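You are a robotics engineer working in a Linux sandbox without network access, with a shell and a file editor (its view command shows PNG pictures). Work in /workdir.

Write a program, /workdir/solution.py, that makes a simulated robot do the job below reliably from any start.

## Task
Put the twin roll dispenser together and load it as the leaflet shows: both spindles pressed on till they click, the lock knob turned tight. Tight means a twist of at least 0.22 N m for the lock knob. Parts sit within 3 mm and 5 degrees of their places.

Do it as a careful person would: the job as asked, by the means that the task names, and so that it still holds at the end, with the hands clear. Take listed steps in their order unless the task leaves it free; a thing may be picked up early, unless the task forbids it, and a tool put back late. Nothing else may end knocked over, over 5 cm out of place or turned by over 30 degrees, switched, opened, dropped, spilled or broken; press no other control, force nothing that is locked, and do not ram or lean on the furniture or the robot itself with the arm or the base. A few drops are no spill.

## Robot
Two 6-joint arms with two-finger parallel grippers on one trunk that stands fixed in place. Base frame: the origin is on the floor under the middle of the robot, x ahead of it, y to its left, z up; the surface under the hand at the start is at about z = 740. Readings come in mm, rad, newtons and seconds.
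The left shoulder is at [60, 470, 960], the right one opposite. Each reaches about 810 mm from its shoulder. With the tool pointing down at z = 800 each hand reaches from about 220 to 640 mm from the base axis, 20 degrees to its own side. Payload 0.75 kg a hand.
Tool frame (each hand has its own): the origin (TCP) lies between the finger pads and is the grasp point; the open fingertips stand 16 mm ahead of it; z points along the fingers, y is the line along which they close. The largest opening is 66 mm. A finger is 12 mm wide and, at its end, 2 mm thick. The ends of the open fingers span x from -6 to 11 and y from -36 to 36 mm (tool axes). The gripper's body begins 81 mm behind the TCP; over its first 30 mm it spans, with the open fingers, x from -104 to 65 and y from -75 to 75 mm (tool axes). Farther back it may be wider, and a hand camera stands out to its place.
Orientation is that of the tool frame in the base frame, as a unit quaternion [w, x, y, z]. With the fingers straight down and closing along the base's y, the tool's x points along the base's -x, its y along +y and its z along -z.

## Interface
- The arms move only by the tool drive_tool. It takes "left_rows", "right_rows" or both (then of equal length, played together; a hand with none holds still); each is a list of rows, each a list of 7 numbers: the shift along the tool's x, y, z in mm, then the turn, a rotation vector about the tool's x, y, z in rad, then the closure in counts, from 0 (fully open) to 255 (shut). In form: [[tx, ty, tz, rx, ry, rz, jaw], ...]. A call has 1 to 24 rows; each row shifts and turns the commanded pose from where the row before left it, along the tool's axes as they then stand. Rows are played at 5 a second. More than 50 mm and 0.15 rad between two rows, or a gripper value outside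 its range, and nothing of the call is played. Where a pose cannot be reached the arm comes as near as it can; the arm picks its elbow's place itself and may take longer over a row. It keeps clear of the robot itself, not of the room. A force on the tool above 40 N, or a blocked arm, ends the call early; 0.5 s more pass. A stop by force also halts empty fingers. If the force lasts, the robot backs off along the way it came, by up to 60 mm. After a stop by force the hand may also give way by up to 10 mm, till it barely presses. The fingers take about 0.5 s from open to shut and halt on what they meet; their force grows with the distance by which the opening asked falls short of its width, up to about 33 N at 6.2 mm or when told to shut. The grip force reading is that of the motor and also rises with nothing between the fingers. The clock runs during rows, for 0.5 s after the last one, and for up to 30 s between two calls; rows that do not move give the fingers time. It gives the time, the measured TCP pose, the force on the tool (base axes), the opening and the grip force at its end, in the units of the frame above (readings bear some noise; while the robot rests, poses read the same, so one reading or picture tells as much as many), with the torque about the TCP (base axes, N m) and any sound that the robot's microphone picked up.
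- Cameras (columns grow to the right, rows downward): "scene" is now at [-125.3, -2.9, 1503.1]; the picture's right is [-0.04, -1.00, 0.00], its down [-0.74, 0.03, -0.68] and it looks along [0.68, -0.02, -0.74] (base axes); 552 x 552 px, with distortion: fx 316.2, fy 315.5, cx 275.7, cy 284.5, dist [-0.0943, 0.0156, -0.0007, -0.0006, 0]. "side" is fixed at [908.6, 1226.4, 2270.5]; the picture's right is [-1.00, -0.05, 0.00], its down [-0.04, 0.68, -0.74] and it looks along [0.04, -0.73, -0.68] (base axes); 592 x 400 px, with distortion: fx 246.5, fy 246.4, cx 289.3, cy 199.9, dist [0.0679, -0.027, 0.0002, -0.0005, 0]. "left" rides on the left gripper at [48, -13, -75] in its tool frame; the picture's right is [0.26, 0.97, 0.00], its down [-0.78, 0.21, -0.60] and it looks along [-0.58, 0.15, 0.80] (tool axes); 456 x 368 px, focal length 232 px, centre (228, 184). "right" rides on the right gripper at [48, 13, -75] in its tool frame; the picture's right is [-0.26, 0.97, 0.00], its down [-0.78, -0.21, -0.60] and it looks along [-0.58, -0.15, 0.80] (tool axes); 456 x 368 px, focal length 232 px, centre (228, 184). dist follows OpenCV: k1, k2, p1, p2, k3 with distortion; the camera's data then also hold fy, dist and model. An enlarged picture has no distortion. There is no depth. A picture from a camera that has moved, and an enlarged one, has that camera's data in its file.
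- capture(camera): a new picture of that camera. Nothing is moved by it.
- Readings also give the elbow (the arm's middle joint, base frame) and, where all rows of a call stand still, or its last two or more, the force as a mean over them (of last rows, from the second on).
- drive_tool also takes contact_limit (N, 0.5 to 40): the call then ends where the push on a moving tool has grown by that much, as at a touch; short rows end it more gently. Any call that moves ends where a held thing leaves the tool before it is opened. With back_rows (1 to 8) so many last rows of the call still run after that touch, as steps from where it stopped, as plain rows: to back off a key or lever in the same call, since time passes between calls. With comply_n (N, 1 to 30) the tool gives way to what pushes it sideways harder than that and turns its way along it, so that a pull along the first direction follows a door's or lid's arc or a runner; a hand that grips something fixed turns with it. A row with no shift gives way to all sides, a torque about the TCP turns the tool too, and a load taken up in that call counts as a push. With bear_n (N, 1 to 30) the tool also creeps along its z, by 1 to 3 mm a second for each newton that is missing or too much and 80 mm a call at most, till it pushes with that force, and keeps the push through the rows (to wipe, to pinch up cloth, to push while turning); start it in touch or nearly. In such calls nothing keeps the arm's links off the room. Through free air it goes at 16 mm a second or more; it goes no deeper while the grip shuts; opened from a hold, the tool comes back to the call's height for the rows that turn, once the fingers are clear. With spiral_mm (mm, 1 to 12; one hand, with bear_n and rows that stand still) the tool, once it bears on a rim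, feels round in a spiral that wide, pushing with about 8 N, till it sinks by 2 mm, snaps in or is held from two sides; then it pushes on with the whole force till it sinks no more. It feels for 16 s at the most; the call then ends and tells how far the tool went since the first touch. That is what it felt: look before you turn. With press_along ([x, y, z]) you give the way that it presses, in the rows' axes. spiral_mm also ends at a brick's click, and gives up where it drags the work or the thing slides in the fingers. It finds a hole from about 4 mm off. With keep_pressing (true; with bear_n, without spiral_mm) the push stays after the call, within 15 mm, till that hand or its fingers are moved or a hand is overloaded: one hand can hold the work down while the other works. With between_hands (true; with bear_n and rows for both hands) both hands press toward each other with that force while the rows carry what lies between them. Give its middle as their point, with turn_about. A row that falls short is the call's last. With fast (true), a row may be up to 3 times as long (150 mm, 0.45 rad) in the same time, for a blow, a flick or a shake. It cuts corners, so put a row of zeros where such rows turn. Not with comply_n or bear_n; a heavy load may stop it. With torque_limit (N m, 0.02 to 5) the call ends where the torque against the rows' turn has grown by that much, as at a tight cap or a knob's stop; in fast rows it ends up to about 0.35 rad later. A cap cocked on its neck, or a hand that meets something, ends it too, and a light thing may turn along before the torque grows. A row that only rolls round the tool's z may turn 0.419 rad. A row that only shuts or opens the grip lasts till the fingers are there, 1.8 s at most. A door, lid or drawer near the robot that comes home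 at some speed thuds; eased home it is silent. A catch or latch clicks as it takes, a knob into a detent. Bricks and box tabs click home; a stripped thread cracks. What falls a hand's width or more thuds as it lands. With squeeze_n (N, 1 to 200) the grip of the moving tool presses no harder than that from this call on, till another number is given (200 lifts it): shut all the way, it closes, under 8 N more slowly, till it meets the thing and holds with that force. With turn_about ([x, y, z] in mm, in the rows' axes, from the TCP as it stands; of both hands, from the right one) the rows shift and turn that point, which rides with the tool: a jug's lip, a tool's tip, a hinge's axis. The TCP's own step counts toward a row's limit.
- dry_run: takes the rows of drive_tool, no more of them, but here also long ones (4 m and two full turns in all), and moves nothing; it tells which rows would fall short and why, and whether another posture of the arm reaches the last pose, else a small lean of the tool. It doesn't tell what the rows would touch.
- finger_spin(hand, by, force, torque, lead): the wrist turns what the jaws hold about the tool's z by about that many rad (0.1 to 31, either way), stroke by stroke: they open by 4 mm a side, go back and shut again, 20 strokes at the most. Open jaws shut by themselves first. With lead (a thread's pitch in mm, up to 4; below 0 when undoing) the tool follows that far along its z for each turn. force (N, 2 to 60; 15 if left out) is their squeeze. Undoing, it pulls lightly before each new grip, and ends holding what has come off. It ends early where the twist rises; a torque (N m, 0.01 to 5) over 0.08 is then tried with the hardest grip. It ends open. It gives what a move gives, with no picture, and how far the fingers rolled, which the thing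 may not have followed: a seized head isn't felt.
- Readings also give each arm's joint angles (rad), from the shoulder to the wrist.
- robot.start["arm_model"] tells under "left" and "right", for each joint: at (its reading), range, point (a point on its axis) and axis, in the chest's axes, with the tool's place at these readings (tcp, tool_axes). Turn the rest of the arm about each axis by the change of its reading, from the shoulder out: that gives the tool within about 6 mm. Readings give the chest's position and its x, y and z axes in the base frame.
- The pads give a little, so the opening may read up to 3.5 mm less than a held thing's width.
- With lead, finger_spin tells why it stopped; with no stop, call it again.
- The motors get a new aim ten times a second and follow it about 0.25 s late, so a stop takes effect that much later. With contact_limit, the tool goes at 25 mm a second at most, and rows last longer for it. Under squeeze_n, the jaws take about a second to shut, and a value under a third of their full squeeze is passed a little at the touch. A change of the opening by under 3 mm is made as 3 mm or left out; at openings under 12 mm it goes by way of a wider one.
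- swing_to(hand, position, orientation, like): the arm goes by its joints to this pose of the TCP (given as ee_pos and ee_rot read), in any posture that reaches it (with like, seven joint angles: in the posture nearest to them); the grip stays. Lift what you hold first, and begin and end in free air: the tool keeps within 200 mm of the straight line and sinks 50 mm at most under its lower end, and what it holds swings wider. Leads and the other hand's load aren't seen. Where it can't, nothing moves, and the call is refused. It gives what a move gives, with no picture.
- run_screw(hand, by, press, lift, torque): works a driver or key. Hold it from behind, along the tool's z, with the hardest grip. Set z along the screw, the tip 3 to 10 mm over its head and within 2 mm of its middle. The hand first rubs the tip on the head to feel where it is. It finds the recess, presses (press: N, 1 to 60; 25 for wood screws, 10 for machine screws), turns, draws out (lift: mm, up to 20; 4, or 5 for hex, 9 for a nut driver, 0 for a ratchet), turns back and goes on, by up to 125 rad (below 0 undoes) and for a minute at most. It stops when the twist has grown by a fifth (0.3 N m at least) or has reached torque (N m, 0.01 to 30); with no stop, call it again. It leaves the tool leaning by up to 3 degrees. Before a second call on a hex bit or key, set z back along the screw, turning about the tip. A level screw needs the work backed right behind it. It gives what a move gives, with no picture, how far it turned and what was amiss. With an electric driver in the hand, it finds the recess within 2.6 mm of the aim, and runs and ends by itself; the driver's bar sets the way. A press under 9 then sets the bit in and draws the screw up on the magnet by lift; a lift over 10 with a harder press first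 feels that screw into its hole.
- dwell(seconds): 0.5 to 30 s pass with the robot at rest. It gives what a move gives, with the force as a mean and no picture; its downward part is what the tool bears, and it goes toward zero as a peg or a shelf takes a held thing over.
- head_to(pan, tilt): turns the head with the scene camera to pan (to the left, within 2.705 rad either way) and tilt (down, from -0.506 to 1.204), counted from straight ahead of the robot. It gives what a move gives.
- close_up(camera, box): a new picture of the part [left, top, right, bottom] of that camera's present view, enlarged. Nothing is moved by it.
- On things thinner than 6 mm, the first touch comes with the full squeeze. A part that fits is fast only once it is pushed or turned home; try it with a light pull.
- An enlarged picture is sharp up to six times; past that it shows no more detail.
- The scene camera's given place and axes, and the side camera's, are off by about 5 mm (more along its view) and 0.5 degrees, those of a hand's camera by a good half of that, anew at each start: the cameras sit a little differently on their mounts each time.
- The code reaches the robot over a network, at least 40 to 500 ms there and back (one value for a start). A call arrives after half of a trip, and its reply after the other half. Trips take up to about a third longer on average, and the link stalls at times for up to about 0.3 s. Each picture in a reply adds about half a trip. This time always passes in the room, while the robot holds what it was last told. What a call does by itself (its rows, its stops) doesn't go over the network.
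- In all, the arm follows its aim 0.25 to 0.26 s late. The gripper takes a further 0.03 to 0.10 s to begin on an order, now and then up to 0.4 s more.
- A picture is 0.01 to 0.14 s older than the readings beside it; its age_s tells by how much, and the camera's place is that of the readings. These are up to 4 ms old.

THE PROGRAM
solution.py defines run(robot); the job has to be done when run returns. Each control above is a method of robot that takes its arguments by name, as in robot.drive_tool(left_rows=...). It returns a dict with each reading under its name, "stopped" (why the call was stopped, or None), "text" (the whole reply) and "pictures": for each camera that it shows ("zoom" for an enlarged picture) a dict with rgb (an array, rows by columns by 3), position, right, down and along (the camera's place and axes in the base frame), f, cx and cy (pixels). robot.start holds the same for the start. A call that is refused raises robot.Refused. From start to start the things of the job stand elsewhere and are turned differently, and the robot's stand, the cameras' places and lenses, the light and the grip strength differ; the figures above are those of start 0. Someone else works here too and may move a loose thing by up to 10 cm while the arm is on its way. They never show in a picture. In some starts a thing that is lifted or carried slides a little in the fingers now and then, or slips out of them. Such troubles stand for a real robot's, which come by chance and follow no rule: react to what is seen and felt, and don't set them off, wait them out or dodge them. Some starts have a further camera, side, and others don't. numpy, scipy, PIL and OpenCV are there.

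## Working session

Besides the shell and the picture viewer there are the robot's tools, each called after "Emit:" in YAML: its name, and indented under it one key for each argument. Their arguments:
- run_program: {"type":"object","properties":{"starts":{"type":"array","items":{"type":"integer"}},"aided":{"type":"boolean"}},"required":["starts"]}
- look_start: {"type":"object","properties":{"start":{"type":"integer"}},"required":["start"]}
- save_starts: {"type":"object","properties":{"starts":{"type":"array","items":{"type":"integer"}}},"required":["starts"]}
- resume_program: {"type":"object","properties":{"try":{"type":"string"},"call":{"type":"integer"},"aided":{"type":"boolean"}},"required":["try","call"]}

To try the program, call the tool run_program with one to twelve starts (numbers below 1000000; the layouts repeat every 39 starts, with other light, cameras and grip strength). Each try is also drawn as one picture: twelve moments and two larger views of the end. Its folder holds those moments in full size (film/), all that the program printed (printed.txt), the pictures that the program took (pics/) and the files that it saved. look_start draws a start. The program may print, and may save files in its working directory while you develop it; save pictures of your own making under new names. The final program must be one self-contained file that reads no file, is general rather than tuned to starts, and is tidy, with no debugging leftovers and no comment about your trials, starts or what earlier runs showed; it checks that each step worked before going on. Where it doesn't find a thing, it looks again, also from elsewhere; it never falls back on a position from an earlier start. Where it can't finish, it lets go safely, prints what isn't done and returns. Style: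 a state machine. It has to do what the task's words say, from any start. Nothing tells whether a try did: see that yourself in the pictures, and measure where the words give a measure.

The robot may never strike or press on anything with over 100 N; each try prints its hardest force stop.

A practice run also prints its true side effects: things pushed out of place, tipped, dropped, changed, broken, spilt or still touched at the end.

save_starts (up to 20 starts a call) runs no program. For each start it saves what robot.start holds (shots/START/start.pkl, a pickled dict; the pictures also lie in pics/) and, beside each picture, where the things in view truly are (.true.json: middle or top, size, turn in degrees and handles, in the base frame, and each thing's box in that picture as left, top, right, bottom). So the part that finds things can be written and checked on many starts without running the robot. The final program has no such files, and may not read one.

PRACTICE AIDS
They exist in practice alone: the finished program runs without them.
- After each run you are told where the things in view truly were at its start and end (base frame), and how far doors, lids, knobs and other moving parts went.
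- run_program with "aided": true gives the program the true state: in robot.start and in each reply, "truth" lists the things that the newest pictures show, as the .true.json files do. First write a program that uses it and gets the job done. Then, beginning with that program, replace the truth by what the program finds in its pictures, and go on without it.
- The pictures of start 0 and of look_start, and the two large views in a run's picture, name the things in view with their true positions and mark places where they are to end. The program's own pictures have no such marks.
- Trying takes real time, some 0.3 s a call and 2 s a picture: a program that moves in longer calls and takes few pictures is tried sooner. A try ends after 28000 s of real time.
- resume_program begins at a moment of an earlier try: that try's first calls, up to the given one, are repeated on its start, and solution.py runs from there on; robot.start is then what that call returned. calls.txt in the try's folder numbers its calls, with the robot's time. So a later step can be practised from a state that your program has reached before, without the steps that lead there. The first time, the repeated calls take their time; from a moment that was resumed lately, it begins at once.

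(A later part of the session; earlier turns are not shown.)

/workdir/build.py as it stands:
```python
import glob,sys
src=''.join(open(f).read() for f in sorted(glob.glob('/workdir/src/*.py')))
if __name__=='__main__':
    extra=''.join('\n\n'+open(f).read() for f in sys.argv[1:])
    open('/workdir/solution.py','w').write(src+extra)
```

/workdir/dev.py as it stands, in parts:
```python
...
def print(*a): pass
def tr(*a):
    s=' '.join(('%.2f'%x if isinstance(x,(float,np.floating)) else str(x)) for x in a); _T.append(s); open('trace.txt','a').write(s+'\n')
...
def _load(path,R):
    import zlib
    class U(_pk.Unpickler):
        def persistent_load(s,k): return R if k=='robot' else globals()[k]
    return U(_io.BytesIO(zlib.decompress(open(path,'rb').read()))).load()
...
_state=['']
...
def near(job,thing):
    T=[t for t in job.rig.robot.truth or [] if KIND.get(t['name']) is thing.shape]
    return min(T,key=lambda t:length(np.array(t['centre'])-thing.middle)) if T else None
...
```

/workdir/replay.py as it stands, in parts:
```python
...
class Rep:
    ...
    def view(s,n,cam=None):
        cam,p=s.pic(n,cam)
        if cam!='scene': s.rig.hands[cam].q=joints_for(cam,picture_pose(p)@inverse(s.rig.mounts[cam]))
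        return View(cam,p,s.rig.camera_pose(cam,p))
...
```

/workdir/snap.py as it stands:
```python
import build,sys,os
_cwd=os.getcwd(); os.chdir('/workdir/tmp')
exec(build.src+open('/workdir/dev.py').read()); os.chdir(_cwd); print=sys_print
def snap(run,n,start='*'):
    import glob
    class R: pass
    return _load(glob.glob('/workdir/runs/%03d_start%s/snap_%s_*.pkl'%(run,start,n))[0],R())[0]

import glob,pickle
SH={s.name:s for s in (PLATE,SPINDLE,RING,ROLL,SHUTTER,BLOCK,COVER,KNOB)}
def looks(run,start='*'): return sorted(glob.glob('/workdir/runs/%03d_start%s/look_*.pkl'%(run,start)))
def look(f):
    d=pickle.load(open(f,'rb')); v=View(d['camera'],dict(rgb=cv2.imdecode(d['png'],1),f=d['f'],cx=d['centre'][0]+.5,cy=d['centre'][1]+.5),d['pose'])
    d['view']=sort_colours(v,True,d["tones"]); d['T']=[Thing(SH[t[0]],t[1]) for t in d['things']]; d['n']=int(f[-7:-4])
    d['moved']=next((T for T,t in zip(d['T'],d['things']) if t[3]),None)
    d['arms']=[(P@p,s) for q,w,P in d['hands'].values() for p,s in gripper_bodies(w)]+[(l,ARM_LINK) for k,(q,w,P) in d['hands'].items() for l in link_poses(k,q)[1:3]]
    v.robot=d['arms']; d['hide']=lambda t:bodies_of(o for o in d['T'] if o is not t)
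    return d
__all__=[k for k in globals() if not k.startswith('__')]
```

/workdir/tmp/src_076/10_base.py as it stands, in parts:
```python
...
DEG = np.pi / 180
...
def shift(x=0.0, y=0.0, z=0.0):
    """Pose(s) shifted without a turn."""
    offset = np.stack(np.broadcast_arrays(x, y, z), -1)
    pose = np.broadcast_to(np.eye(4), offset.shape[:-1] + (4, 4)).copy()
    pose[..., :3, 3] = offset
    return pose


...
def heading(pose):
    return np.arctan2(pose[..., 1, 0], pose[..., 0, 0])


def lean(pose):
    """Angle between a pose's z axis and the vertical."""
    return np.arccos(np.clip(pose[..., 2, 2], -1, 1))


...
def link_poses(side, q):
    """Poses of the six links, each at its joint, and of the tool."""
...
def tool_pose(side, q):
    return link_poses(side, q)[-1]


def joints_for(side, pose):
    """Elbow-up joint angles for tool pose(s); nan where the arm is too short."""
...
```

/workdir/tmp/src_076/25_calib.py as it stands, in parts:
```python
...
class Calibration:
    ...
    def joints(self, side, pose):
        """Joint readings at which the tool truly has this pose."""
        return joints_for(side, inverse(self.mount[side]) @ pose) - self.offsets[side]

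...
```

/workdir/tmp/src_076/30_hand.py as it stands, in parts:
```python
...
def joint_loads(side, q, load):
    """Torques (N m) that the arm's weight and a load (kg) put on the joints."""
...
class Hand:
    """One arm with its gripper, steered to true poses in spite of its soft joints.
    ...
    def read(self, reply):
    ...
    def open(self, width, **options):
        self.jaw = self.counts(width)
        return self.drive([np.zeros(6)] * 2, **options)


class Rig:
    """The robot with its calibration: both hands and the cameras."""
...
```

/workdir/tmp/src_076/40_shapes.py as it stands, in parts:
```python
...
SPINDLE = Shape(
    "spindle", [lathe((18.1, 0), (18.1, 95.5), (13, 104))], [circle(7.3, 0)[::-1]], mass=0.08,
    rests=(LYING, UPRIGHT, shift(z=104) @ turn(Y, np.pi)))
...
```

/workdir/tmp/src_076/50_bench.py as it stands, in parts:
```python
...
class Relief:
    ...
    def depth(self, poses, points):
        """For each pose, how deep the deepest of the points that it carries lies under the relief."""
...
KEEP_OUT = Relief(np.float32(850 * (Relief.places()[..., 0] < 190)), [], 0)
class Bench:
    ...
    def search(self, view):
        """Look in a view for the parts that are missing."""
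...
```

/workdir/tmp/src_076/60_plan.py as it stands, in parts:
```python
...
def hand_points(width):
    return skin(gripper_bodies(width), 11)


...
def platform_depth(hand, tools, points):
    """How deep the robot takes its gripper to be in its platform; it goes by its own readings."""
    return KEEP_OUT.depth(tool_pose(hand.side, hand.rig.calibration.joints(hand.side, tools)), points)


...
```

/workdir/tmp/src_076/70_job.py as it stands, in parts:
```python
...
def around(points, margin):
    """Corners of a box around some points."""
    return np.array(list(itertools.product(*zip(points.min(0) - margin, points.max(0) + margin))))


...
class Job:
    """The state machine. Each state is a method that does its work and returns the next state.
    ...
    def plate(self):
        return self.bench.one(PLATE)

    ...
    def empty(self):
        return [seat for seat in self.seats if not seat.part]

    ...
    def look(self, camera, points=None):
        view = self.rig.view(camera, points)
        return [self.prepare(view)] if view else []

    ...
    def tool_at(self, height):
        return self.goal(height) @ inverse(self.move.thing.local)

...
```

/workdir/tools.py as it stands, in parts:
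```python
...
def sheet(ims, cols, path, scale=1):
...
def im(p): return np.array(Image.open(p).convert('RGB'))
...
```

View /workdir/tmp/a.png

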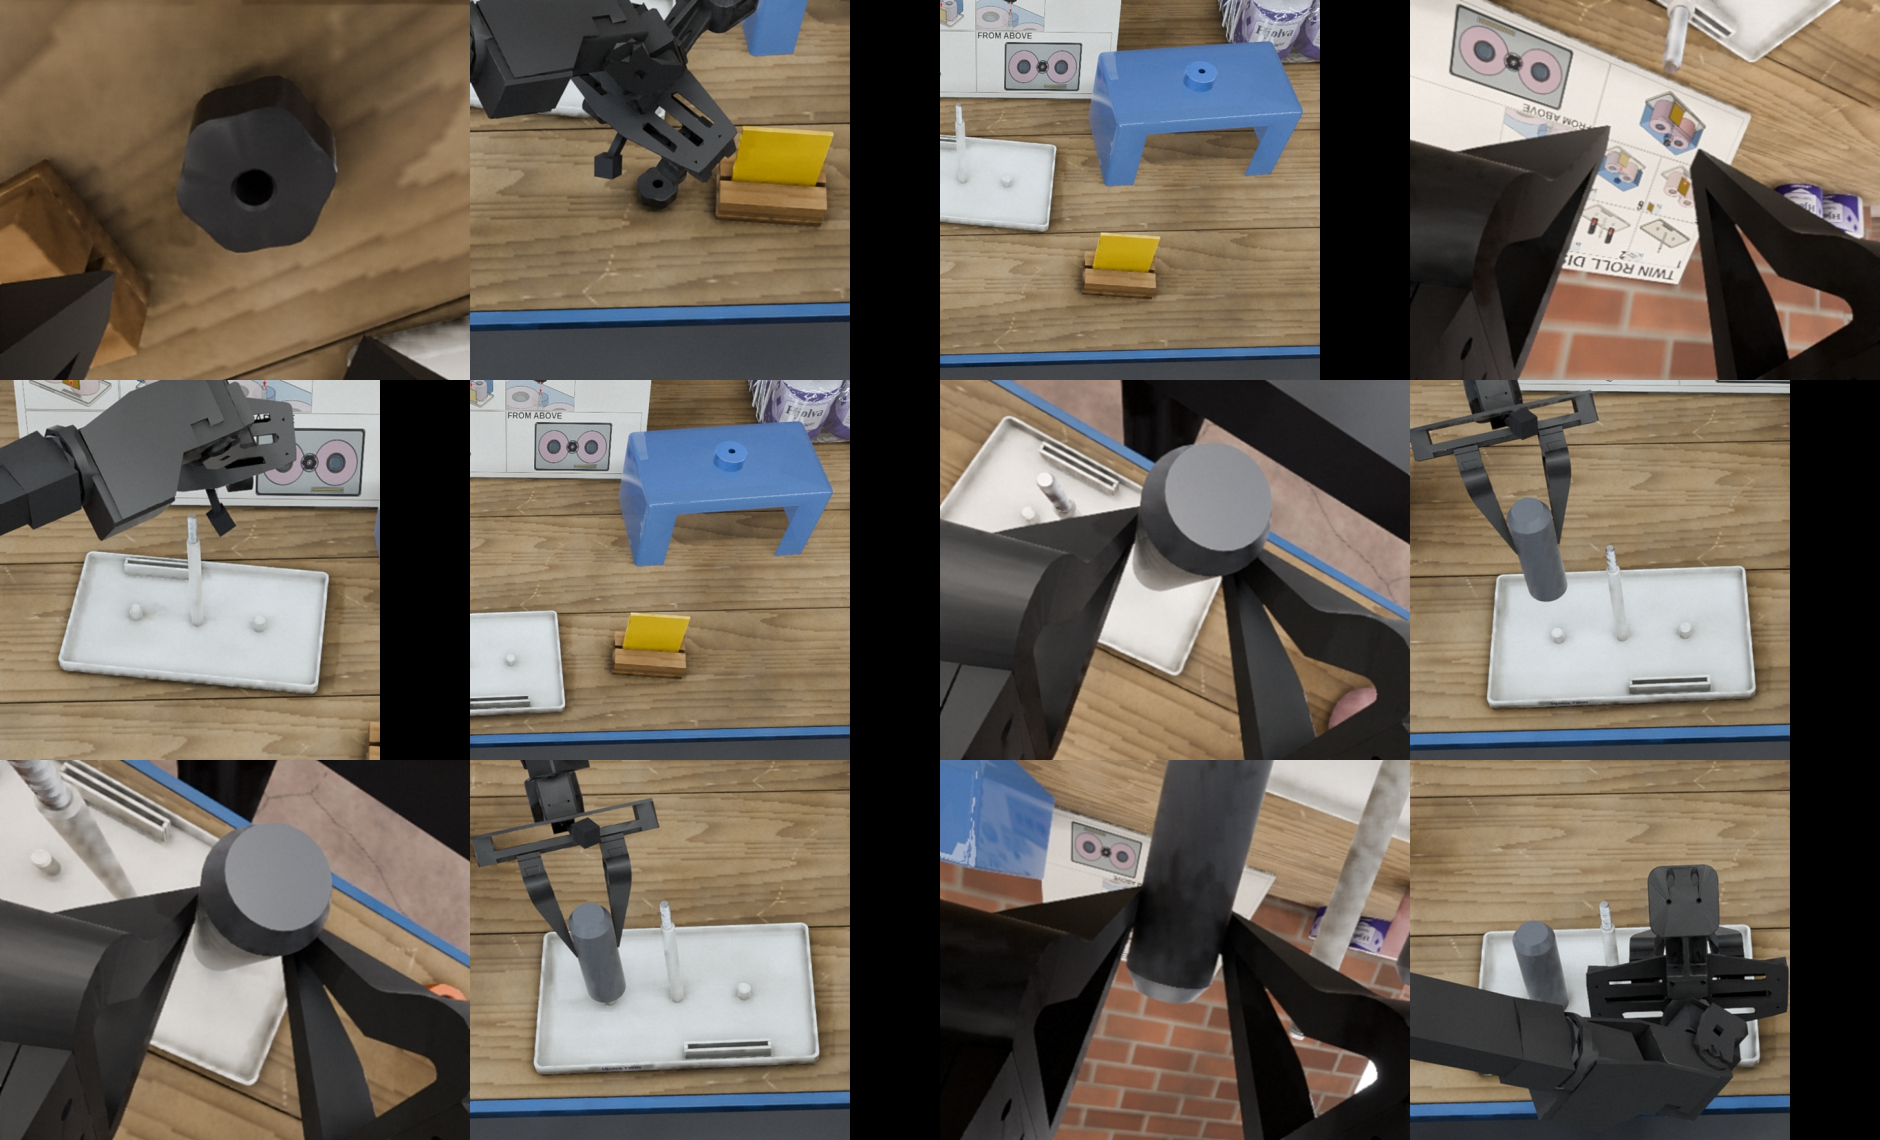

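View /workdir/tmp/b.png

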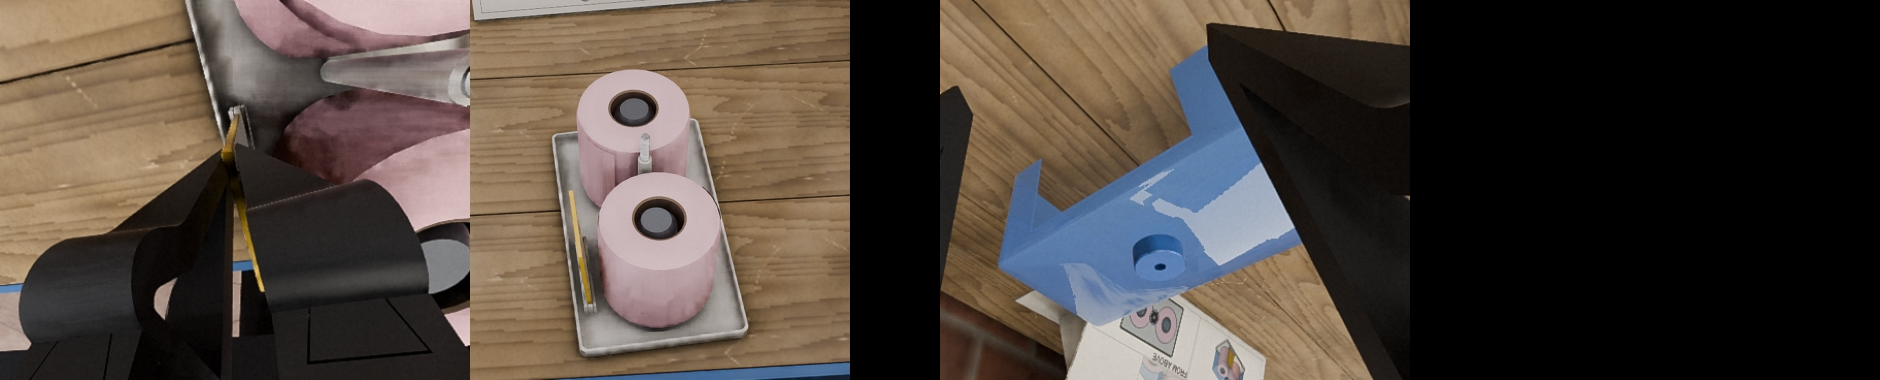

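```bash
cd /workdir; python3 - <<'EOF'
import sys,glob; sys.path.insert(0,'/workdir')
from tools import *
def S(k,ns,path):
    ims=[im(glob.glob('/workdir/runs/076_start%d/pics/%03d_*.png'%(k,n))[0]) for n in ns]
    ims=[cv2.putText(cv2.resize(i,(i.shape[1]*300//i.shape[0],300),interpolation=cv2.INTER_AREA),str(n),(4,20),0,.7,(255,255,0),2) for i,n in zip(ims,ns)]
    sheet(ims,5,path)
S(313,(308,314,315,322,323,352,369,375,376,383,389,390,399,407,412,413,435,442,448,461),'/workdir/tmp/a.png')
EOF
awk '$1>=245 && $1<=425 {printf "%s:%s%s ",$1,$2,substr($4,1,1)}' runs/076_start313/calls.txt; cat runs/076_start313/printed.txt | cut -c1-150; grep -l "did not click" runs/0[67]*/trace.txt runs/0[67]*/printed.txt | cut -d/ -f2 | sort -u | tr '\n' ' '
```

```text
245:474.4c 246:476.1d 247:478.0d 248:479.5d 249:480.9d 250:482.3d 251:483.6d 252:485.2d 253:486.8d 254:488.3d 255:489.9d 256:491.4d 257:493.0d 258:494.6d 259:496.1d 260:497.7d 261:499.2d 262:500.0d 263:501.6d 264:507.0d 265:511.6d 266:511.6c 267:511.7c 268:511.8c 269:511.9c 270:519.1d 271:522.7d 272:522.8c 273:522.9c 274:524.6d 275:526.7d 276:528.1d 277:529.5d 278:530.8d 279:532.2d 280:532.3c 281:532.4c 282:534.2d 283:535.5d 284:536.9d 285:538.3d 286:539.6d 287:541.4d 288:543.0d 289:544.5d 290:546.1d 291:547.7d 292:549.2d 293:550.8d 294:552.4d 295:553.9d 296:555.5d 297:557.0d 298:558.6d 299:560.2d 300:561.7d 301:562.5d 302:564.1d 303:564.8d 304:566.4d 305:571.8d 306:576.4d 307:579.7d 308:579.9c 309:580.0c 310:580.0c 311:580.1c 312:587.6d 313:592.9d 314:595.1d 315:596.9d 316:598.6d 317:600.4d 318:602.0d 319:603.3d 320:604.5d 321:609.9d 322:613.0d 323:613.8s 324:613.9c 325:614.0c 326:614.1c 327:614.1c 328:621.7d 329:624.8d 330:624.9c 331:625.0c 332:626.7d 333:627.7d 334:633.0d 335:636.2d 336:637.0s 337:637.0c 338:637.1c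 339:637.2c 340:637.3c 341:645.0d 342:647.5d 343:647.6c 344:647.8c 345:649.5d 346:651.2d 347:653.0d 348:654.4d 349:656.0d 350:661.4d 351:666.4d 352:666.4c 353:666.6c 354:668.3d 355:669.9d 356:669.9c 357:670.1c 358:671.8d 359:671.9c 360:672.0c 361:673.7d 362:675.1d 363:676.5d 364:677.8d 365:677.9c 366:678.0c 367:680.1d 368:681.5d 369:682.8d 370:684.2d 371:685.6d 372:687.1d 373:688.7d 374:690.3d 375:691.8d 376:693.4d 377:695.0d 378:696.5d 379:698.7d 380:699.5d 381:700.2d 382:701.0d 383:702.8d 384:708.1d 385:713.5d 386:716.1d 387:716.1c 388:716.2c 389:716.3c 390:716.4c 391:724.2d 392:727.5d 393:732.4d 394:732.5c 395:732.6c 396:732.7c 397:732.8c 398:739.8d 399:744.8d 400:744.8c 401:749.3d 402:749.4c 403:754.3d 404:754.3c 405:758.4d 406:758.5c 407:764.0d 408:769.3d 409:774.8d 410:780.2d 411:783.1d 412:783.2c 413:788.7d 414:791.8d 415:792.6s 416:798.4d 417:802.6d 418:808.0d 419:810.5d 420:810.6c 421:810.7c 422:810.8c 423:810.9c 424:818.5d 425:820.2d Setback: the spindle did not click.
Setback: the spindle did not click.
Setback: the left hand did not get to its aim.
Setback: the spindle is no longer where it was.
Setback: the spindle did not click.
Setback: the left hand was stopped: stopped in row 14 (left hand): the force on the tool passed its limit at 40 N (the readings are from after the sto
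Setback: the left hand was stopped: stopped in row 17 (left hand): the force on the tool passed its limit at 40 N (the readings are from after the sto
The dispenser is put together and loaded.
070_start262 076_start313 
```

View /workdir/tmp/a.png

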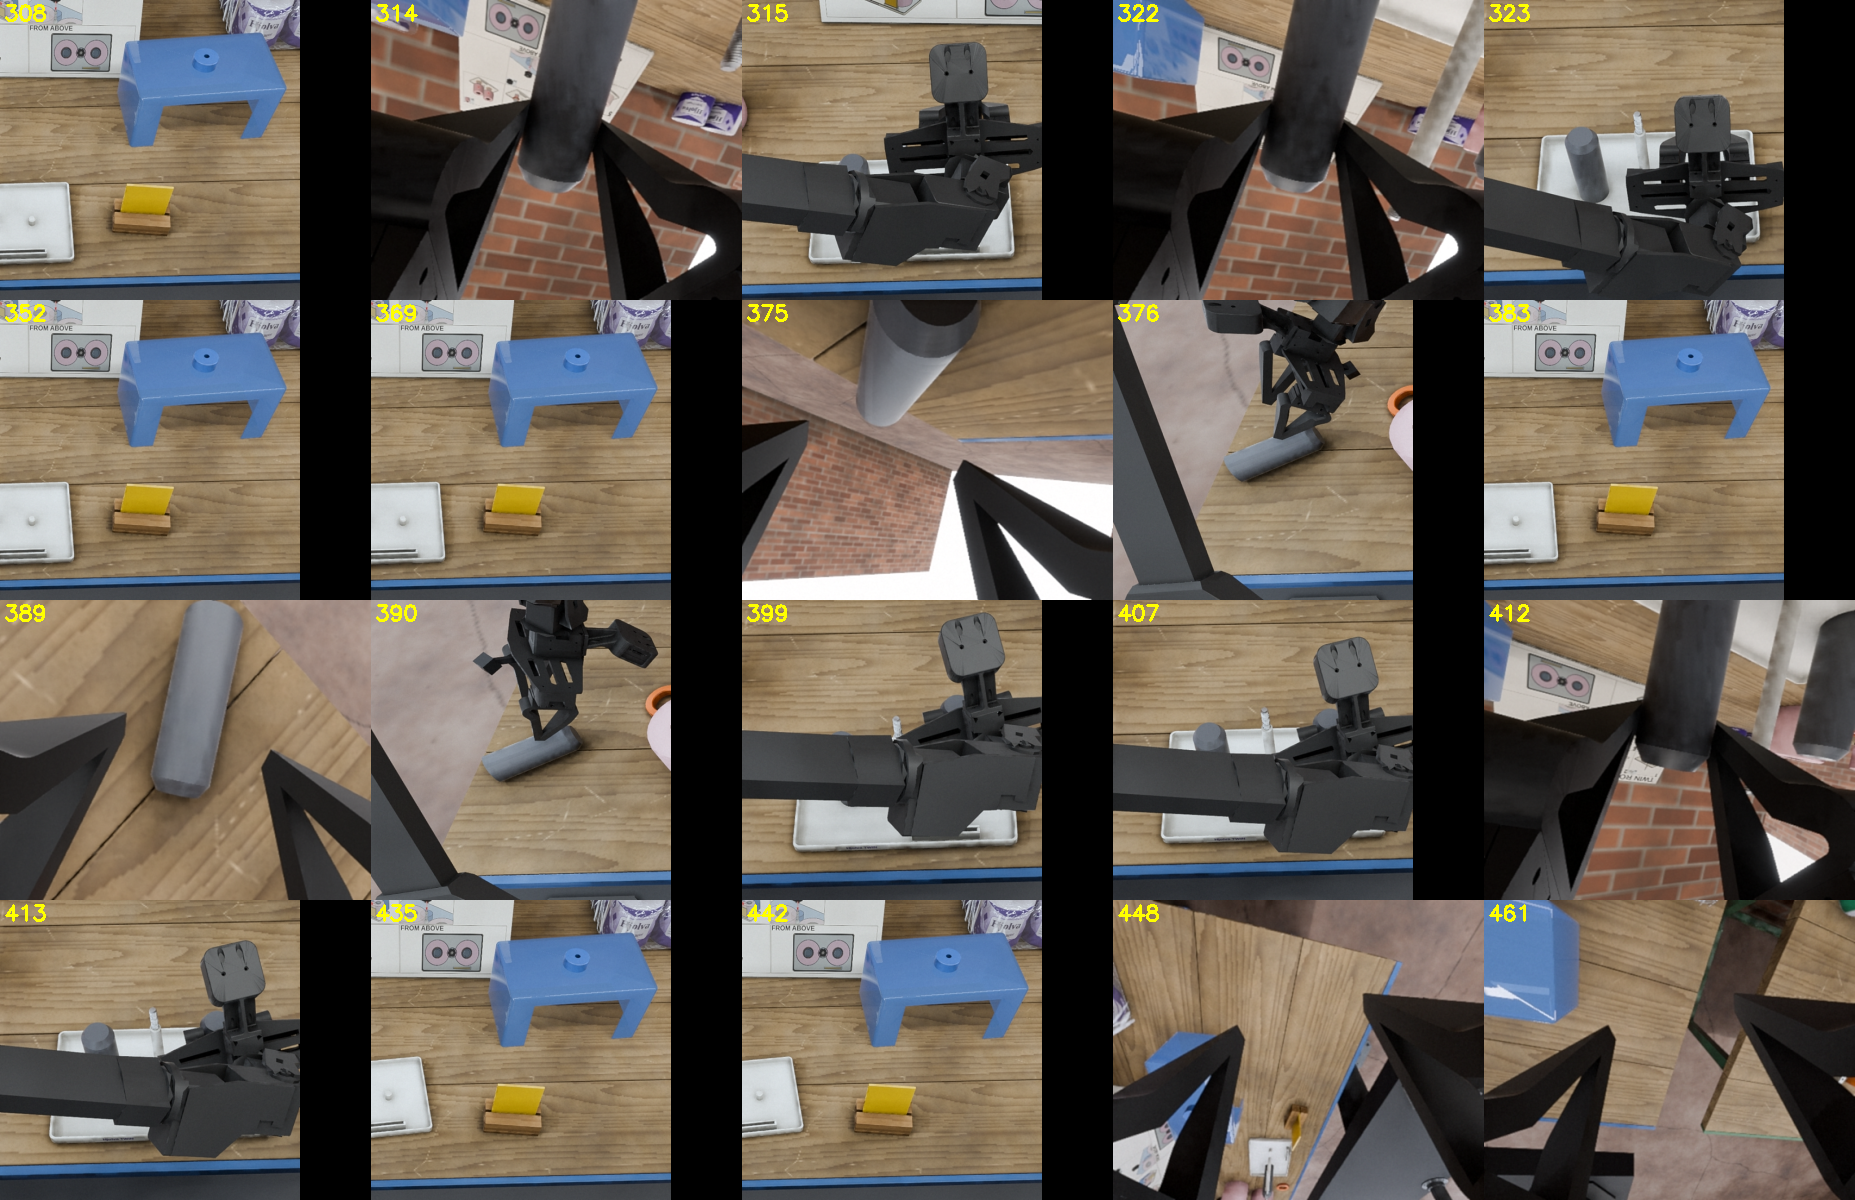

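```bash
cd /workdir; grep -B22 -A3 "did not click" runs/070_start262/trace.txt | cut -c1-150 | head -40; cat > an89.py <<'EOF'
from replay import *
R=Rep(76,313); h=R.rig.hands['left']
for n in (246,284,322,412,493,518,529,535,561,571,577):
    v=R.view(n,'left'); T=h.pose; L=link_poses('left',h.q)
    print(n,'tcp',T[:3,3].round(),'pitch',round(180-lean(T)/DEG),'q',h.q,'wrist',L[4][:3,3].round(),'depth',platform_depth(h,T[None],hand_points(62)).round(),'at seat',platform_depth(h,(shift(z=-23)@T)[None],hand_points(62)).round())
EOF
python3 an89.py; cat > an90.py <<'EOF'
from snap import *
import re
rows=[]
for run in (64,65,66,67,70,71,72):
  for d in sorted(glob.glob('/workdir/runs/%03d_start*'%run)):
    tr_=open(d+'/trace.txt').read()
    for sf in sorted(glob.glob(d+'/snap_*_press.pkl')):
        n=int(sf.split('/')[-1].split('_')[1]); J=_load(sf,type('R',(),{})())[0]; h=J.move.hand; T=J.tool_at(0)
        seg=re.search(r'\n%d \d+s press\n(.*?)\n\d+ \d+s '%n,tr_,re.S).group(1); ps=[int(x) for x in re.findall(r' p(\d+) to',seg)]; F=[float(x) for x in re.findall(r'F \[.*?,.*?, (.*?)\]',seg)]
        q=h.joints(T[None]); pts=hand_points(36); cmd=[tool_pose(h.side,q-h.SAG*joint_loads(h.side,q,h.load-p/9.81)+np.array([0,1,1,0,0,0])*0.012) for p in (max(ps),)]
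        rows.append((float(platform_depth(h,T[None],pts)[0]),float(KEEP_OUT.depth(cmd[0],pts)[0]),max(ps),max(F),'click' in seg and 'TROUBLE' in seg,d[-12:],n,round(180-lean(T)/DEG),link_poses(h.side,q[0])[4][:3,3].round(),(cmd[0][0]-tool_pose(h.side,q[0]))[:3,3].round()))
rows.sort(key=lambda r:-r[0])
for r in rows[:14]: print(*[round(x) if isinstance(x,float) else x for x in r])
print('hardest')
for r in sorted(rows,key=lambda r:-r[2])[:12]: print(*[round(x) if isinstance(x,float) else x for x in r])
print(len(rows),np.percentile([r[2] for r in rows],(10,50,90)))
EOF
python3 an90.py
```

```text
   fit spindle ['l', 's'] 0.81 [1.44 0.24 0.38] [ 0.23  1.11 -0.01]
   fit back plate ['l', 's'] 0.87 [-0.18  0.14  0.  ] [ 0.    0.   -0.18]
   fit spindle ['l', 's'] 0.80 [-0.09  0.03 -0.24] [-0.04  0.58 -0.  ]
   fit back plate ['l', 's'] 0.87 [ 0.14 -0.16  0.  ] [0.  0.  0.1]
   fit spindle ['l', 's'] 0.79 [ 0.19 -0.27  0.07] [-0.1   0.02  0.  ]
    align rel [-0.7 -0.5 22.7] [-0.   0.4 -0. ] F [0.26, 0.07, 1.52] w 34.50
199 395s enter
    200 p0 to 14 rel [ 0.8  2.3 13. ] [ 0.4 -0.1  0.2] F [-0.25, 2.68, 2.65] w 34.50
    201 p0 to 9 rel [1.1 1.3 8.1] [ 0.4 -0.4  0.1] F [-1.13, 6.59, 2.87] w 34.50
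201 400s press
    202 p14 to 4 rel [0.9 1.9 1.5] [ 0.7 -0.5 -0.5] F [-1.0, 4.04, 9.35] w 34.50
    203 p21 to -0 rel [1.2 1.5 1. ] [ 1.  -1.  -0.9] F [-1.8, 3.1, 13.5] w 34.50
    204 p28 to -0 rel [1.2 1.5 1. ] [ 1.  -1.1 -1. ] F [-1.7, 2.0, 13.3] w 34.50
    205 p35 to -0 rel [1.3 1.6 1. ] [ 1.  -1.2 -0.8] F [-1.7, 2.7, 14.5] w 34.50
    206 p42 to -0 rel [1.4 1.5 1. ] [ 1.  -1.2 -0.8] F [-0.7, 2.1, 12.9] w 34.50
    207 p49 to -0 rel [1.4 1.5 1. ] [ 1.  -1.2 -0.8] F [-1.1, 2.7, 13.5] w 34.50
    208 p56 to -0 rel [1.4 1.4 1. ] [ 1.  -1.2 -1. ] F [-1.8, 2.6, 13.9] w 34.50
    209 p63 to -0 rel [1.4 1.4 1. ] [ 1.  -1.2 -1. ] F [-1.6, 1.6, 13.2] w 34.50
    210 p70 to -0 rel [1.4 1.3 1.1] [ 0.9 -1.2 -0.9] F [-1.3, 2.5, 13.6] w 34.50
    211 p77 to -0 rel [1.5 1.2 1.1] [ 0.9 -1.2 -0.9] F [-0.8, 1.8, 13.8] w 34.50
    212 p84 to -0 rel [1.7 1.2 1.1] [ 0.9 -1.3 -0.9] F [-0.9, 2.6, 13.0] w 34.50
    213 p0 to 1 rel [ -1.8 -31.3  94.8] [-9.2 -0.8 -0.9] F [0.3, 0.23, -3.55] w 34.50
TROUBLE the spindle did not click
    press rel [ -1.8 -31.3  94.8] [-9.2 -0.8 -0.9] F [0.3, 0.23, -3.55] w 34.50
213 412s recover
213 412s survey
246 tcp [353. 126. 836.] pitch 45 q [0.61 0.83 1.22 0.57 1.68 0.72] wrist [492. 165. 979.] depth [-826.] at seat [-803.]
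284 tcp [339.  -4. 846.] pitch 65 q [ 1.36  0.79  1.49 -1.37  1.18  2.16] wrist [160.  -2. 934.] depth [-35.] at seat [-12.]
322 tcp [338.  -5. 844.] pitch 68 q [ 1.37  0.82  1.48 -1.42  1.22  2.21] wrist [155.  -4. 921.] depth [-23.] at seat [-0.]
412 tcp [336.  -5. 856.] pitch 56 q [ 1.34  0.85  1.2  -1.03  1.38  1.96] wrist [179. -47. 972.] depth [-72.] at seat [-49.]
493 tcp [400.  79. 927.] pitch 5 q [ 0.85  0.67  1.   -0.01  1.58  0.11] wrist [ 412.   72. 1129.] depth [-914.] at seat [-891.]
518 tcp [335. 625. 815.] pitch 29 q [-0.32  0.11  2.52 -1.29  0.38 -1.84] wrist [286. 546. 989.] depth [-792.] at seat [-770.]
529 tcp [345.  -5. 912.] pitch 65 q [ 1.35  0.71  1.39 -1.26  1.29  1.99] wrist [167. -18. 999.] depth [-101.] at seat [-78.]
535 tcp [343.  -5. 842.] pitch 65 q [ 1.36  0.84  1.39 -1.3   1.25  2.12] wrist [165. -19. 931.] depth [-32.] at seat [-9.]
561 tcp [312. 327. 808.] pitch 0 q [ 0.51  0.16  2.32 -0.01  0.69  0.46] wrist [ 314.  329. 1008.] depth [-792.] at seat [-769.]
571 tcp [344. 118. 899.] pitch 0 q [ 0.89  0.4   1.55 -0.02  1.22 -0.1 ] wrist [ 344.  120. 1101.] depth [-885.] at seat [-862.]
577 tcp [343. 119. 872.] pitch 1 q [ 0.89  0.43  1.61 -0.03  1.12 -0.09] wrist [ 340.  123. 1074.] depth [-858.] at seat [-835.]
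7 22 21 17 False 066_start223 202 35 [235.  28. 984.] [ -4.  10. -20.]
6 86 84 14 True 070_start262 201 66 [149. -37. 901.] [-10.  40. -85.]
-2 26 28 24 False 065_start219 215 34 [243. -37. 983.] [ -5.   9. -20.]
-9 20 28 22 False 070_start263 170 35 [238.  23. 984.] [ -6.  13. -25.]
-10 4 21 16 False 066_start224 174 35 [241.  27. 984.] [ -4.   9. -18.]
-12 6 28 19 False 064_start197 198 66 [211. -14. 893.] [ -4.   9. -20.]
-13 5 28 20 False 067_start236 197 65 [210. -14. 893.] [ -4.   9. -20.]
-13 117 56 20 False 072_start280 195 66 [211. -81. 899.] [ -7.  16. -42.]
-15 54 63 29 False 070_start258 230 36 [245. -10. 982.] [-14.  29. -60.]
-16 4 28 21 False 072_start284 209 65 [206.  17. 897.] [ -5.  12. -25.]
-17 -2 21 18 False 065_start229 203 55 [165. -40. 926.] [ -2.   8. -17.]
-19 13 28 21 False 067_start227 271 64 [177.  78. 914.] [ -3. -11. -30.]
-20 -5 28 20 False 064_start231 279 64 [218.  15. 900.] [ -4.   9. -18.]
-27 -7 28 22 False 071_start270 183 65 [235.   7. 895.] [ -5.   9. -21.]
hardest
6 86 84 14 True 070_start262 201 66 [149. -37. 901.] [-10.  40. -85.]
-15 54 63 29 False 070_start258 230 36 [245. -10. 982.] [-14.  29. -60.]
-13 117 56 20 False 072_start280 195 66 [211. -81. 899.] [ -7.  16. -42.]
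-753 -735 56 20 False 072_start278 141 65 [368. 209. 901.] [ -8.   5. -16.]
-751 -725 49 18 False 065_start213 215 65 [428. 275. 898.] [-14.  10. -28.]
-47 -11 42 19 False 072_start274 254 54 [188. -44. 942.] [ -6.  15. -35.]
-744 -706 42 19 False 064_start196 82 75 [513. 286. 879.] [-17.   8. -45.]
-744 -707 42 19 False 067_start235 81 75 [512. 286. 879.] [-17.   8. -45.]
-752 -731 42 17 False 071_start266 201 65 [421. 293. 898.] [-13.   8. -24.]
-755 -733 42 17 False 064_start231 181 63 [502. 388. 905.] [-13.   4. -23.]
-761 -737 42 21 False 067_start234 155 64 [474. 250. 907.] [-10.   7. -24.]
-776 -766 42 16 False 066_start218 176 55 [347. 643. 929.] [-6. -2. -8.]
166 [21. 28. 35.]
```

```bash
cd /workdir; python3 - <<'EOF'
import sys,glob; sys.path.insert(0,'/workdir')
from tools import *
def S(k,ns,path):
    ims=[im(glob.glob('/workdir/runs/076_start%d/pics/%03d_*.png'%(k,n))[0]) for n in ns]
    ims=[cv2.putText(cv2.resize(i,(i.shape[1]*330//i.shape[0],330),interpolation=cv2.INTER_AREA),str(n),(4,20),0,.7,(255,255,0),2) for i,n in zip(ims,ns)]
    sheet(ims,4,path)
S(313,(436,443,471,487,493,494,513,519,530,535,536,556),'/workdir/tmp/a.png')
EOF
awk '$1>=424 && $1<=505 {printf "%s:%s%s ",$1,$2,substr($4,1,1)}' runs/076_start313/calls.txt
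```

```text
424:818.5d 425:820.2d 426:822.0d 427:823.7d 428:825.5d 429:827.1d 430:828.4d 431:829.6d 432:835.0d 433:836.6d 434:837.4s 435:837.4c 436:837.5c 437:837.6c 438:837.7c 439:845.8d 440:851.2d 441:851.9d 442:852.0c 443:852.1c 444:853.9d 445:855.6d 446:857.4d 447:858.5d 448:862.6d 449:864.4d 450:866.1d 451:867.9d 452:869.2d 453:870.6d 454:872.0d 455:873.1d 456:878.5d 457:883.9d 458:885.7d 459:886.4s 460:886.5c 461:886.6c 462:886.6c 463:886.7c 464:894.2d 465:898.5d 466:898.6c 467:898.8c 468:900.4d 469:902.2d 470:903.8d 471:905.1d 472:906.5d 473:908.2d 474:913.9d 475:919.2d 476:920.0d 477:920.0c 478:920.2c 479:921.8d 480:923.8d 481:925.2d 482:926.5d 483:926.6c 484:926.7c 485:928.5d 486:930.2d 487:931.8d 488:933.2d 489:934.5d 490:936.1d 491:937.5d 492:938.8d 493:940.2d 494:941.5d 495:942.9d 496:944.3d 497:945.9d 498:951.3d 499:956.8d 500:961.0d 501:961.8s 502:961.8c 503:961.9c 504:962.0c 505:962.1c 
```

View /workdir/tmp/a.png

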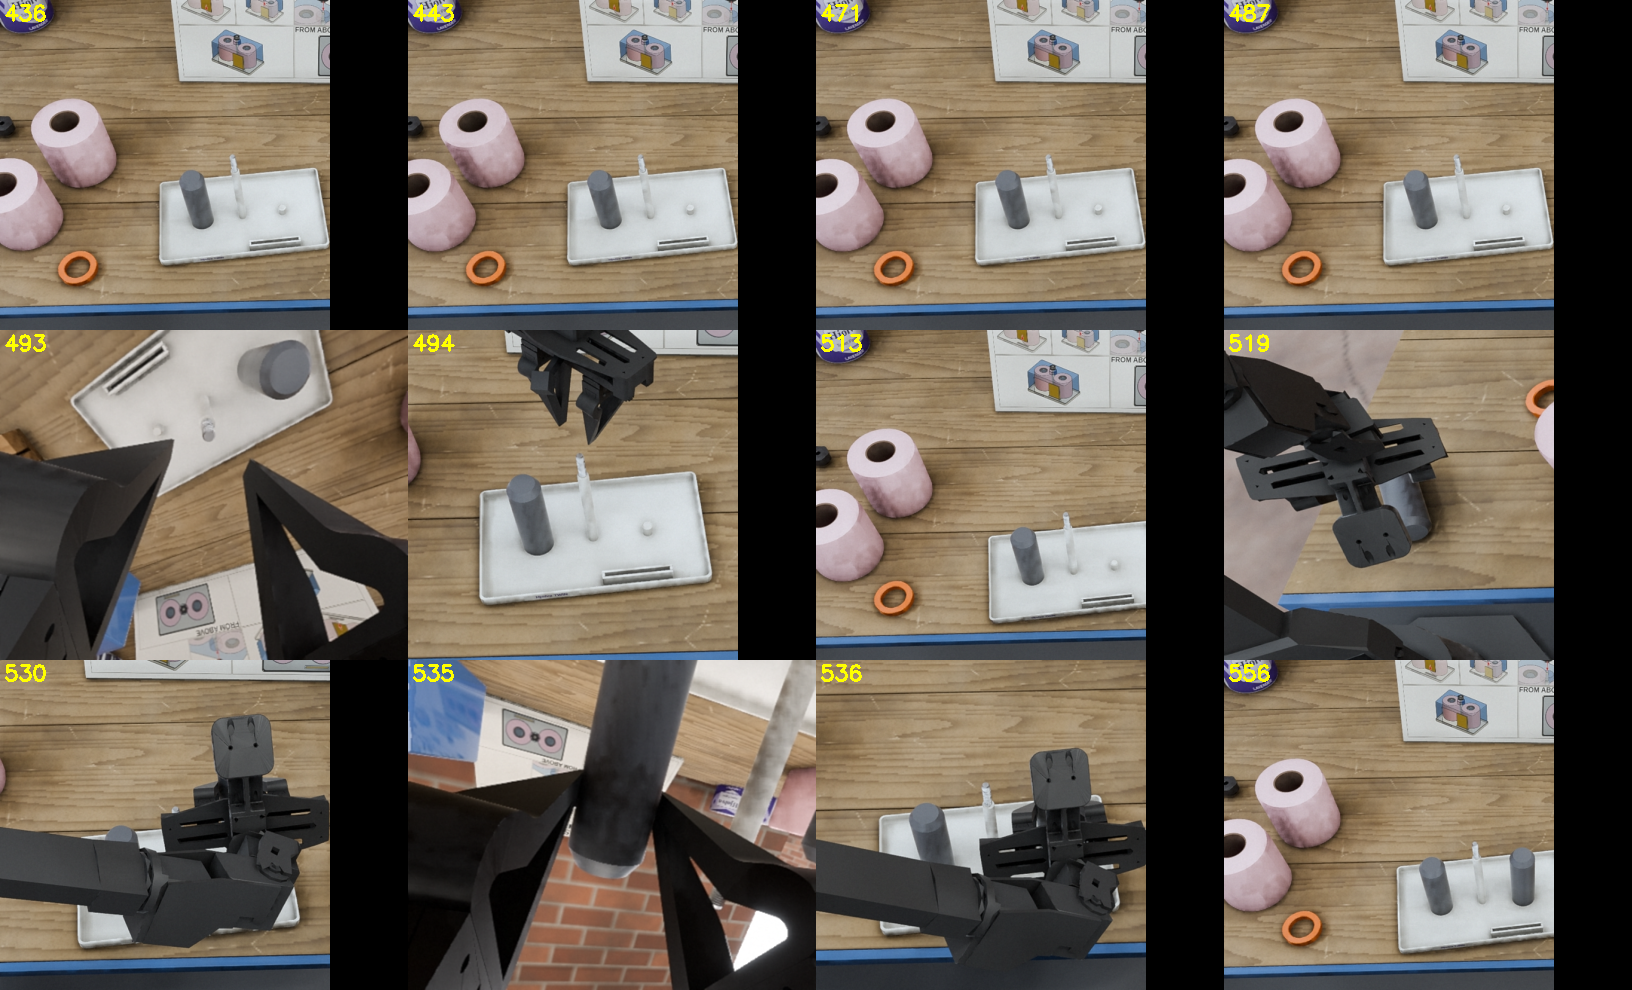

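```bash
cd /workdir; s(){ grep -A$3 -E "^$2 [0-9]+s press" runs/$1/trace.txt | cut -c1-130; echo; }; s 070_start258 230 13; s 072_start280 195 12; s 072_start278 141 11; s 072_start274 254 9; grep -E "^(20[3-9]|21[0-4]) " runs/070_start262/calls.log | cut -c1-220 | head -4; grep -h -o -E "(fell|falls?) short[^']*" runs/0[3-7]*/calls.log | sed 's/[0-9.]\+/N/g' | sort | uniq -c | sort -rn | head
```

```text
230 435s press
    231 p14 to 7 rel [-4.   3.   0.5] [0.6 0.3 0.1] F [-1.97, 4.48, 5.09] w 34.30
    232 p21 to -0 rel [-0.9  0.5 -0.1] [ 0.6 -0.6 -0.2] F [-4.21, 6.39, 16.65] w 34.20
    233 p28 to -0 rel [-0.7  0.4 -0.1] [ 0.3 -0.6 -0. ] F [0.15, -2.22, 15.07] w 34.20
    234 p35 to -0 rel [-0.8  0.4 -0.1] [ 0.1 -0.6 -0.3] F [0.74, -4.58, 18.2] w 34.20
    235 p42 to -0 rel [-0.7  0.2 -0.2] [ 0.2 -0.6 -0.1] F [-3.27, 6.29, 17.17] w 34.20
    236 p49 to -0 rel [-0.5  0.3 -0.3] [ 0.2 -0.5  0.2] F [-3.3, 6.28, 20.3] w 34.20
    237 p56 to -0 rel [-0.3  2.3 -1.5] [-0.1 -0.9  0.1] F [2.49, -9.11, 28.53] w 34.40
   ! 238 stopped in row 3 (left hand): the force on the tool passed its limit at 40 N (the readings are from after the stop); the 
    238 p63 to -0 rel [ 0.5  3.  -7.4] [ 0.5 -1.1  0.8] F [1.4, -2.5, -1.9] w 34.60
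    239 p0 to -0 rel [ 0.4 -6.2  9.9] [-1.1 -0.   0. ] F [0.52, -1.75, -6.93] w 34.60
    press rel [ 0.4 -6.2  9.9] [-1.1 -0.   0. ] F [0.52, -1.75, -6.93] w 34.60
239 448s release
    240 p0 to 10 rel [  0.4 -13.2  20.5] [-2.   0.2 -0.3] F [0.57, -1.31, -7.42] w 34.60

195 412s press
    196 p14 to 6 rel [ 1.   0.6 -0.4] [ 0.3  0.2 -0. ] F [-0.93, 1.7, 2.77] w 34.20
    197 p21 to 0 rel [ 0.9  0.3 -0.6] [ 0.1 -0.9 -0.3] F [-1.86, 4.88, 11.41] w 34.20
    198 p28 to 0 rel [ 1.   0.2 -0.7] [-0.1 -1.2 -0.5] F [0.12, -0.94, 10.98] w 34.20
    199 p35 to 0 rel [ 1.   0.1 -0.9] [-0.4 -1.1 -0.7] F [1.45, -9.22, 12.44] w 34.20
    200 p42 to 0 rel [ 1.1  0.  -0.8] [-0.1 -1.1 -0.8] F [-1.56, 2.86, 14.79] w 34.20
    201 p49 to 0 rel [ 1.  -0.1 -1. ] [-0.1 -1.  -0.9] F [-1.94, 6.98, 17.17] w 34.20
   ! 202  heard: snap
    202 p56 to 0 rel [ 2.  -0.5 -2. ] [-0.1 -1.1 -0.6] F [-2.23, 6.01, 19.7] w 34.20
    203 p0 to 0 rel [-0.9 -0.8 -0.1] [ 0.  -0.  -0.3] F [1.23, -2.54, -5.06] w 34.20
    press rel [-0.9 -0.8 -0.1] [ 0.  -0.  -0.3] F [1.23, -2.54, -5.06] w 34.20
203 425s release
    204 p0 to -0 rel [-2.2 -2.3  1.9] [-0.3  0.4 -0.2] F [-0.3, 2.35, -3.82] w 34.20

141 293s press
    142 p14 to 5 rel [0.7 0.5 1.8] [0.  0.2 0.4] F [-2.46, 2.33, 2.19] w 34.20
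    143 p21 to 0 rel [1.1 0.2 0.5] [ 0.2 -0.1 -0.1] F [-4.17, 2.53, 13.03] w 34.20
    144 p28 to 0 rel [1.3 0.  0.2] [ 0.4 -0.4 -0.6] F [-2.98, 1.29, 17.84] w 34.20
    145 p35 to 0 rel [ 1.3 -0.1  0.3] [ 0.4 -0.4 -0.6] F [-2.39, 1.01, 14.71] w 34.20
    146 p42 to 0 rel [ 1.3 -0.2  0.2] [ 0.3 -0.4 -0.5] F [-1.59, 1.12, 16.22] w 34.20
    147 p49 to 0 rel [ 1.2 -0.1  0.2] [ 0.4 -0.3 -0.4] F [-2.32, 1.04, 18.07] w 34.20
   ! 148  heard: snap
    148 p56 to 0 rel [ 0.8 -0.4 -0.8] [ 0.2 -0.3 -0.3] F [-2.7, 2.0, 20.31] w 34.20
    149 p0 to 0 rel [ 0.2 -0.9 -0.3] [ 0.  -0.1 -0.1] F [0.73, 0.01, -4.87] w 34.20
    press rel [ 0.2 -0.9 -0.3] [ 0.  -0.1 -0.1] F [0.73, 0.01, -4.87] w 34.20
149 307s release

254 503s press
    255 p14 to 4 rel [2.4 2.1 1.3] [ 0.5 -0.4  0.1] F [-0.64, 0.29, 4.72] w 34.50
    256 p21 to 0 rel [2.6 1.4 1. ] [ 0.8 -1.1 -0.5] F [-2.63, 2.69, 14.76] w 34.50
    257 p28 to 0 rel [2.7 1.5 1. ] [ 0.8 -1.1 -0.5] F [-0.51, -1.22, 14.51] w 34.50
    258 p35 to 0 rel [2.9 1.3 1. ] [ 0.5 -1.2 -0.5] F [0.08, -2.65, 17.12] w 34.50
   ! 259  heard: snap
    259 p42 to 0 rel [ 2.5  1.6 -0.1] [ 0.6 -1.2 -0.6] F [-3.34, 5.8, 18.69] w 34.50
    260 p0 to 0 rel [ 1.6 -0.7  0.3] [ 0.4 -0.1 -0.1] F [-0.2, -0.94, -4.08] w 34.50
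    press rel [ 1.6 -0.7  0.3] [ 0.4 -0.1 -0.1] F [-0.2, -0.94, -4.08] w 34.50
260 512s release

203 402.3 drive_tool left {} p[330.4, -42.8, 818.8] F[-1.8, 3.1, 13.5] w34.5 g27.3  
204 403.1 drive_tool left {} p[330.4, -42.8, 818.8] F[-1.7, 2.0, 13.3] w34.5 g26.7  
205 404.0 drive_tool left {} p[330.4, -42.8, 818.8] F[-1.7, 2.7, 14.5] w34.5 g27.0  
206 404.8 drive_tool left {} p[330.5, -42.8, 818.8] F[-0.7, 2.1, 12.9] w34.5 g26.8  
```

```bash
cd /workdir; cat > hook.py <<'EOF'
def STOP(job,name): return job.empty[0].shape is not SPINDLE or len(job.setbacks)>=3
_call=Rig.call
def call(rig,control,**a):
    r=_call(rig,control,**a)
    if _state[0] in('press','enter'): open('press.txt','a').write('--- %d\n%s\n'%(rig.robot.n,r['text']))
    return r
Rig.call=call
_go2=Hand.go
def go(h,pose,*a,**k):
    r=_go2(h,pose,*a,**k)
    if _state[0]=='press':
        J=_job[0]; tr('       dq',(joints_for(h.side,h.command)-h.q)*1000,'cmd',(h.command-h.read_pose)[:3,3],'T',r[h.side+'_wrist_torque'],'depth',KEEP_OUT.depth(h.command[None],hand_points(36)))
    return r
Hand.go=go
_press=Job.press
def press(job):
    try: return _press(job)
    finally:
        job.look(job.move.hand.side,around(job.move.thing.points,30)); t=near(job,job.move.thing); p=near(job,job.plate); tr('TRUE',t,p and (p['centre'],p['yaw']),'mine',job.plate.middle,heading(job.plate.pose)/DEG,job.move.thing.middle)
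Job.press=press
EOF
python3 build.py dev.py
```

```text
(no output)
```

Emit:
run_program:
  starts: [313]
  aided: true

```text
start 313: the program ran to its end; ended at 530 s after 288 calls; force stops 0; side effects: none; picture: runs/078_start313/film.png
truly, at the start (base frame, mm): back plate middle [520.0, 25.0, 811.0], turned 82.0 degrees; dispenser cover middle [501.0, -299.0, 805.0], turned -84.0 degrees; shutter middle [345.0, -176.0, 793.0], turned -96.0 degrees; brake ring middle [302.0, 332.0, 745.0], turned -131.0 degrees; pink toilet roll middle [336.0, 61.0, 789.0], turned -127.0 degrees; brake ring middle [501.0, 523.0, 745.0], turned -30.0 degrees; pink toilet roll middle [508.0, 354.0, 789.0], turned -130.0 degrees; lock knob middle [350.0, -79.0, 751.0], turned 71.0 degrees; roll spindle middle [463.0, 215.0, 758.0], turned 23.0 degrees; roll spindle middle [325.0, 217.0, 758.0], turned -90.0 degrees; slotted block middle [345.0, -176.0, 754.0], turned -96.0 degrees
truly, at the end (base frame, mm): back plate middle [344.0, 64.0, 811.0], turned -89.0 degrees; dispenser cover middle [501.0, -299.0, 805.0], turned -84.0 degrees; shutter middle [345.0, -176.0, 793.0], turned -96.0 degrees; brake ring middle [302.0, 332.0, 745.0], turned -131.0 degrees; pink toilet roll middle [312.0, 453.0, 789.0], turned 51.0 degrees; brake ring middle [501.0, 523.0, 745.0], turned -30.0 degrees; pink toilet roll middle [508.0, 354.0, 789.0], turned -130.0 degrees; lock knob middle [582.0, 530.0, 751.0], turned 151.0 degrees; roll spindle middle [343.0, 127.0, 796.0], turned 8.0 degrees; roll spindle middle [344.0, 1.0, 796.0], turned -156.0 degrees; slotted block middle [345.0, -176.0, 754.0], turned -96.0 degrees; dispenser leaflet middle [784.0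, -1.0, 873.0], turned -92.0 degrees
end 288 calls 530s sim 424s real seated 2
```

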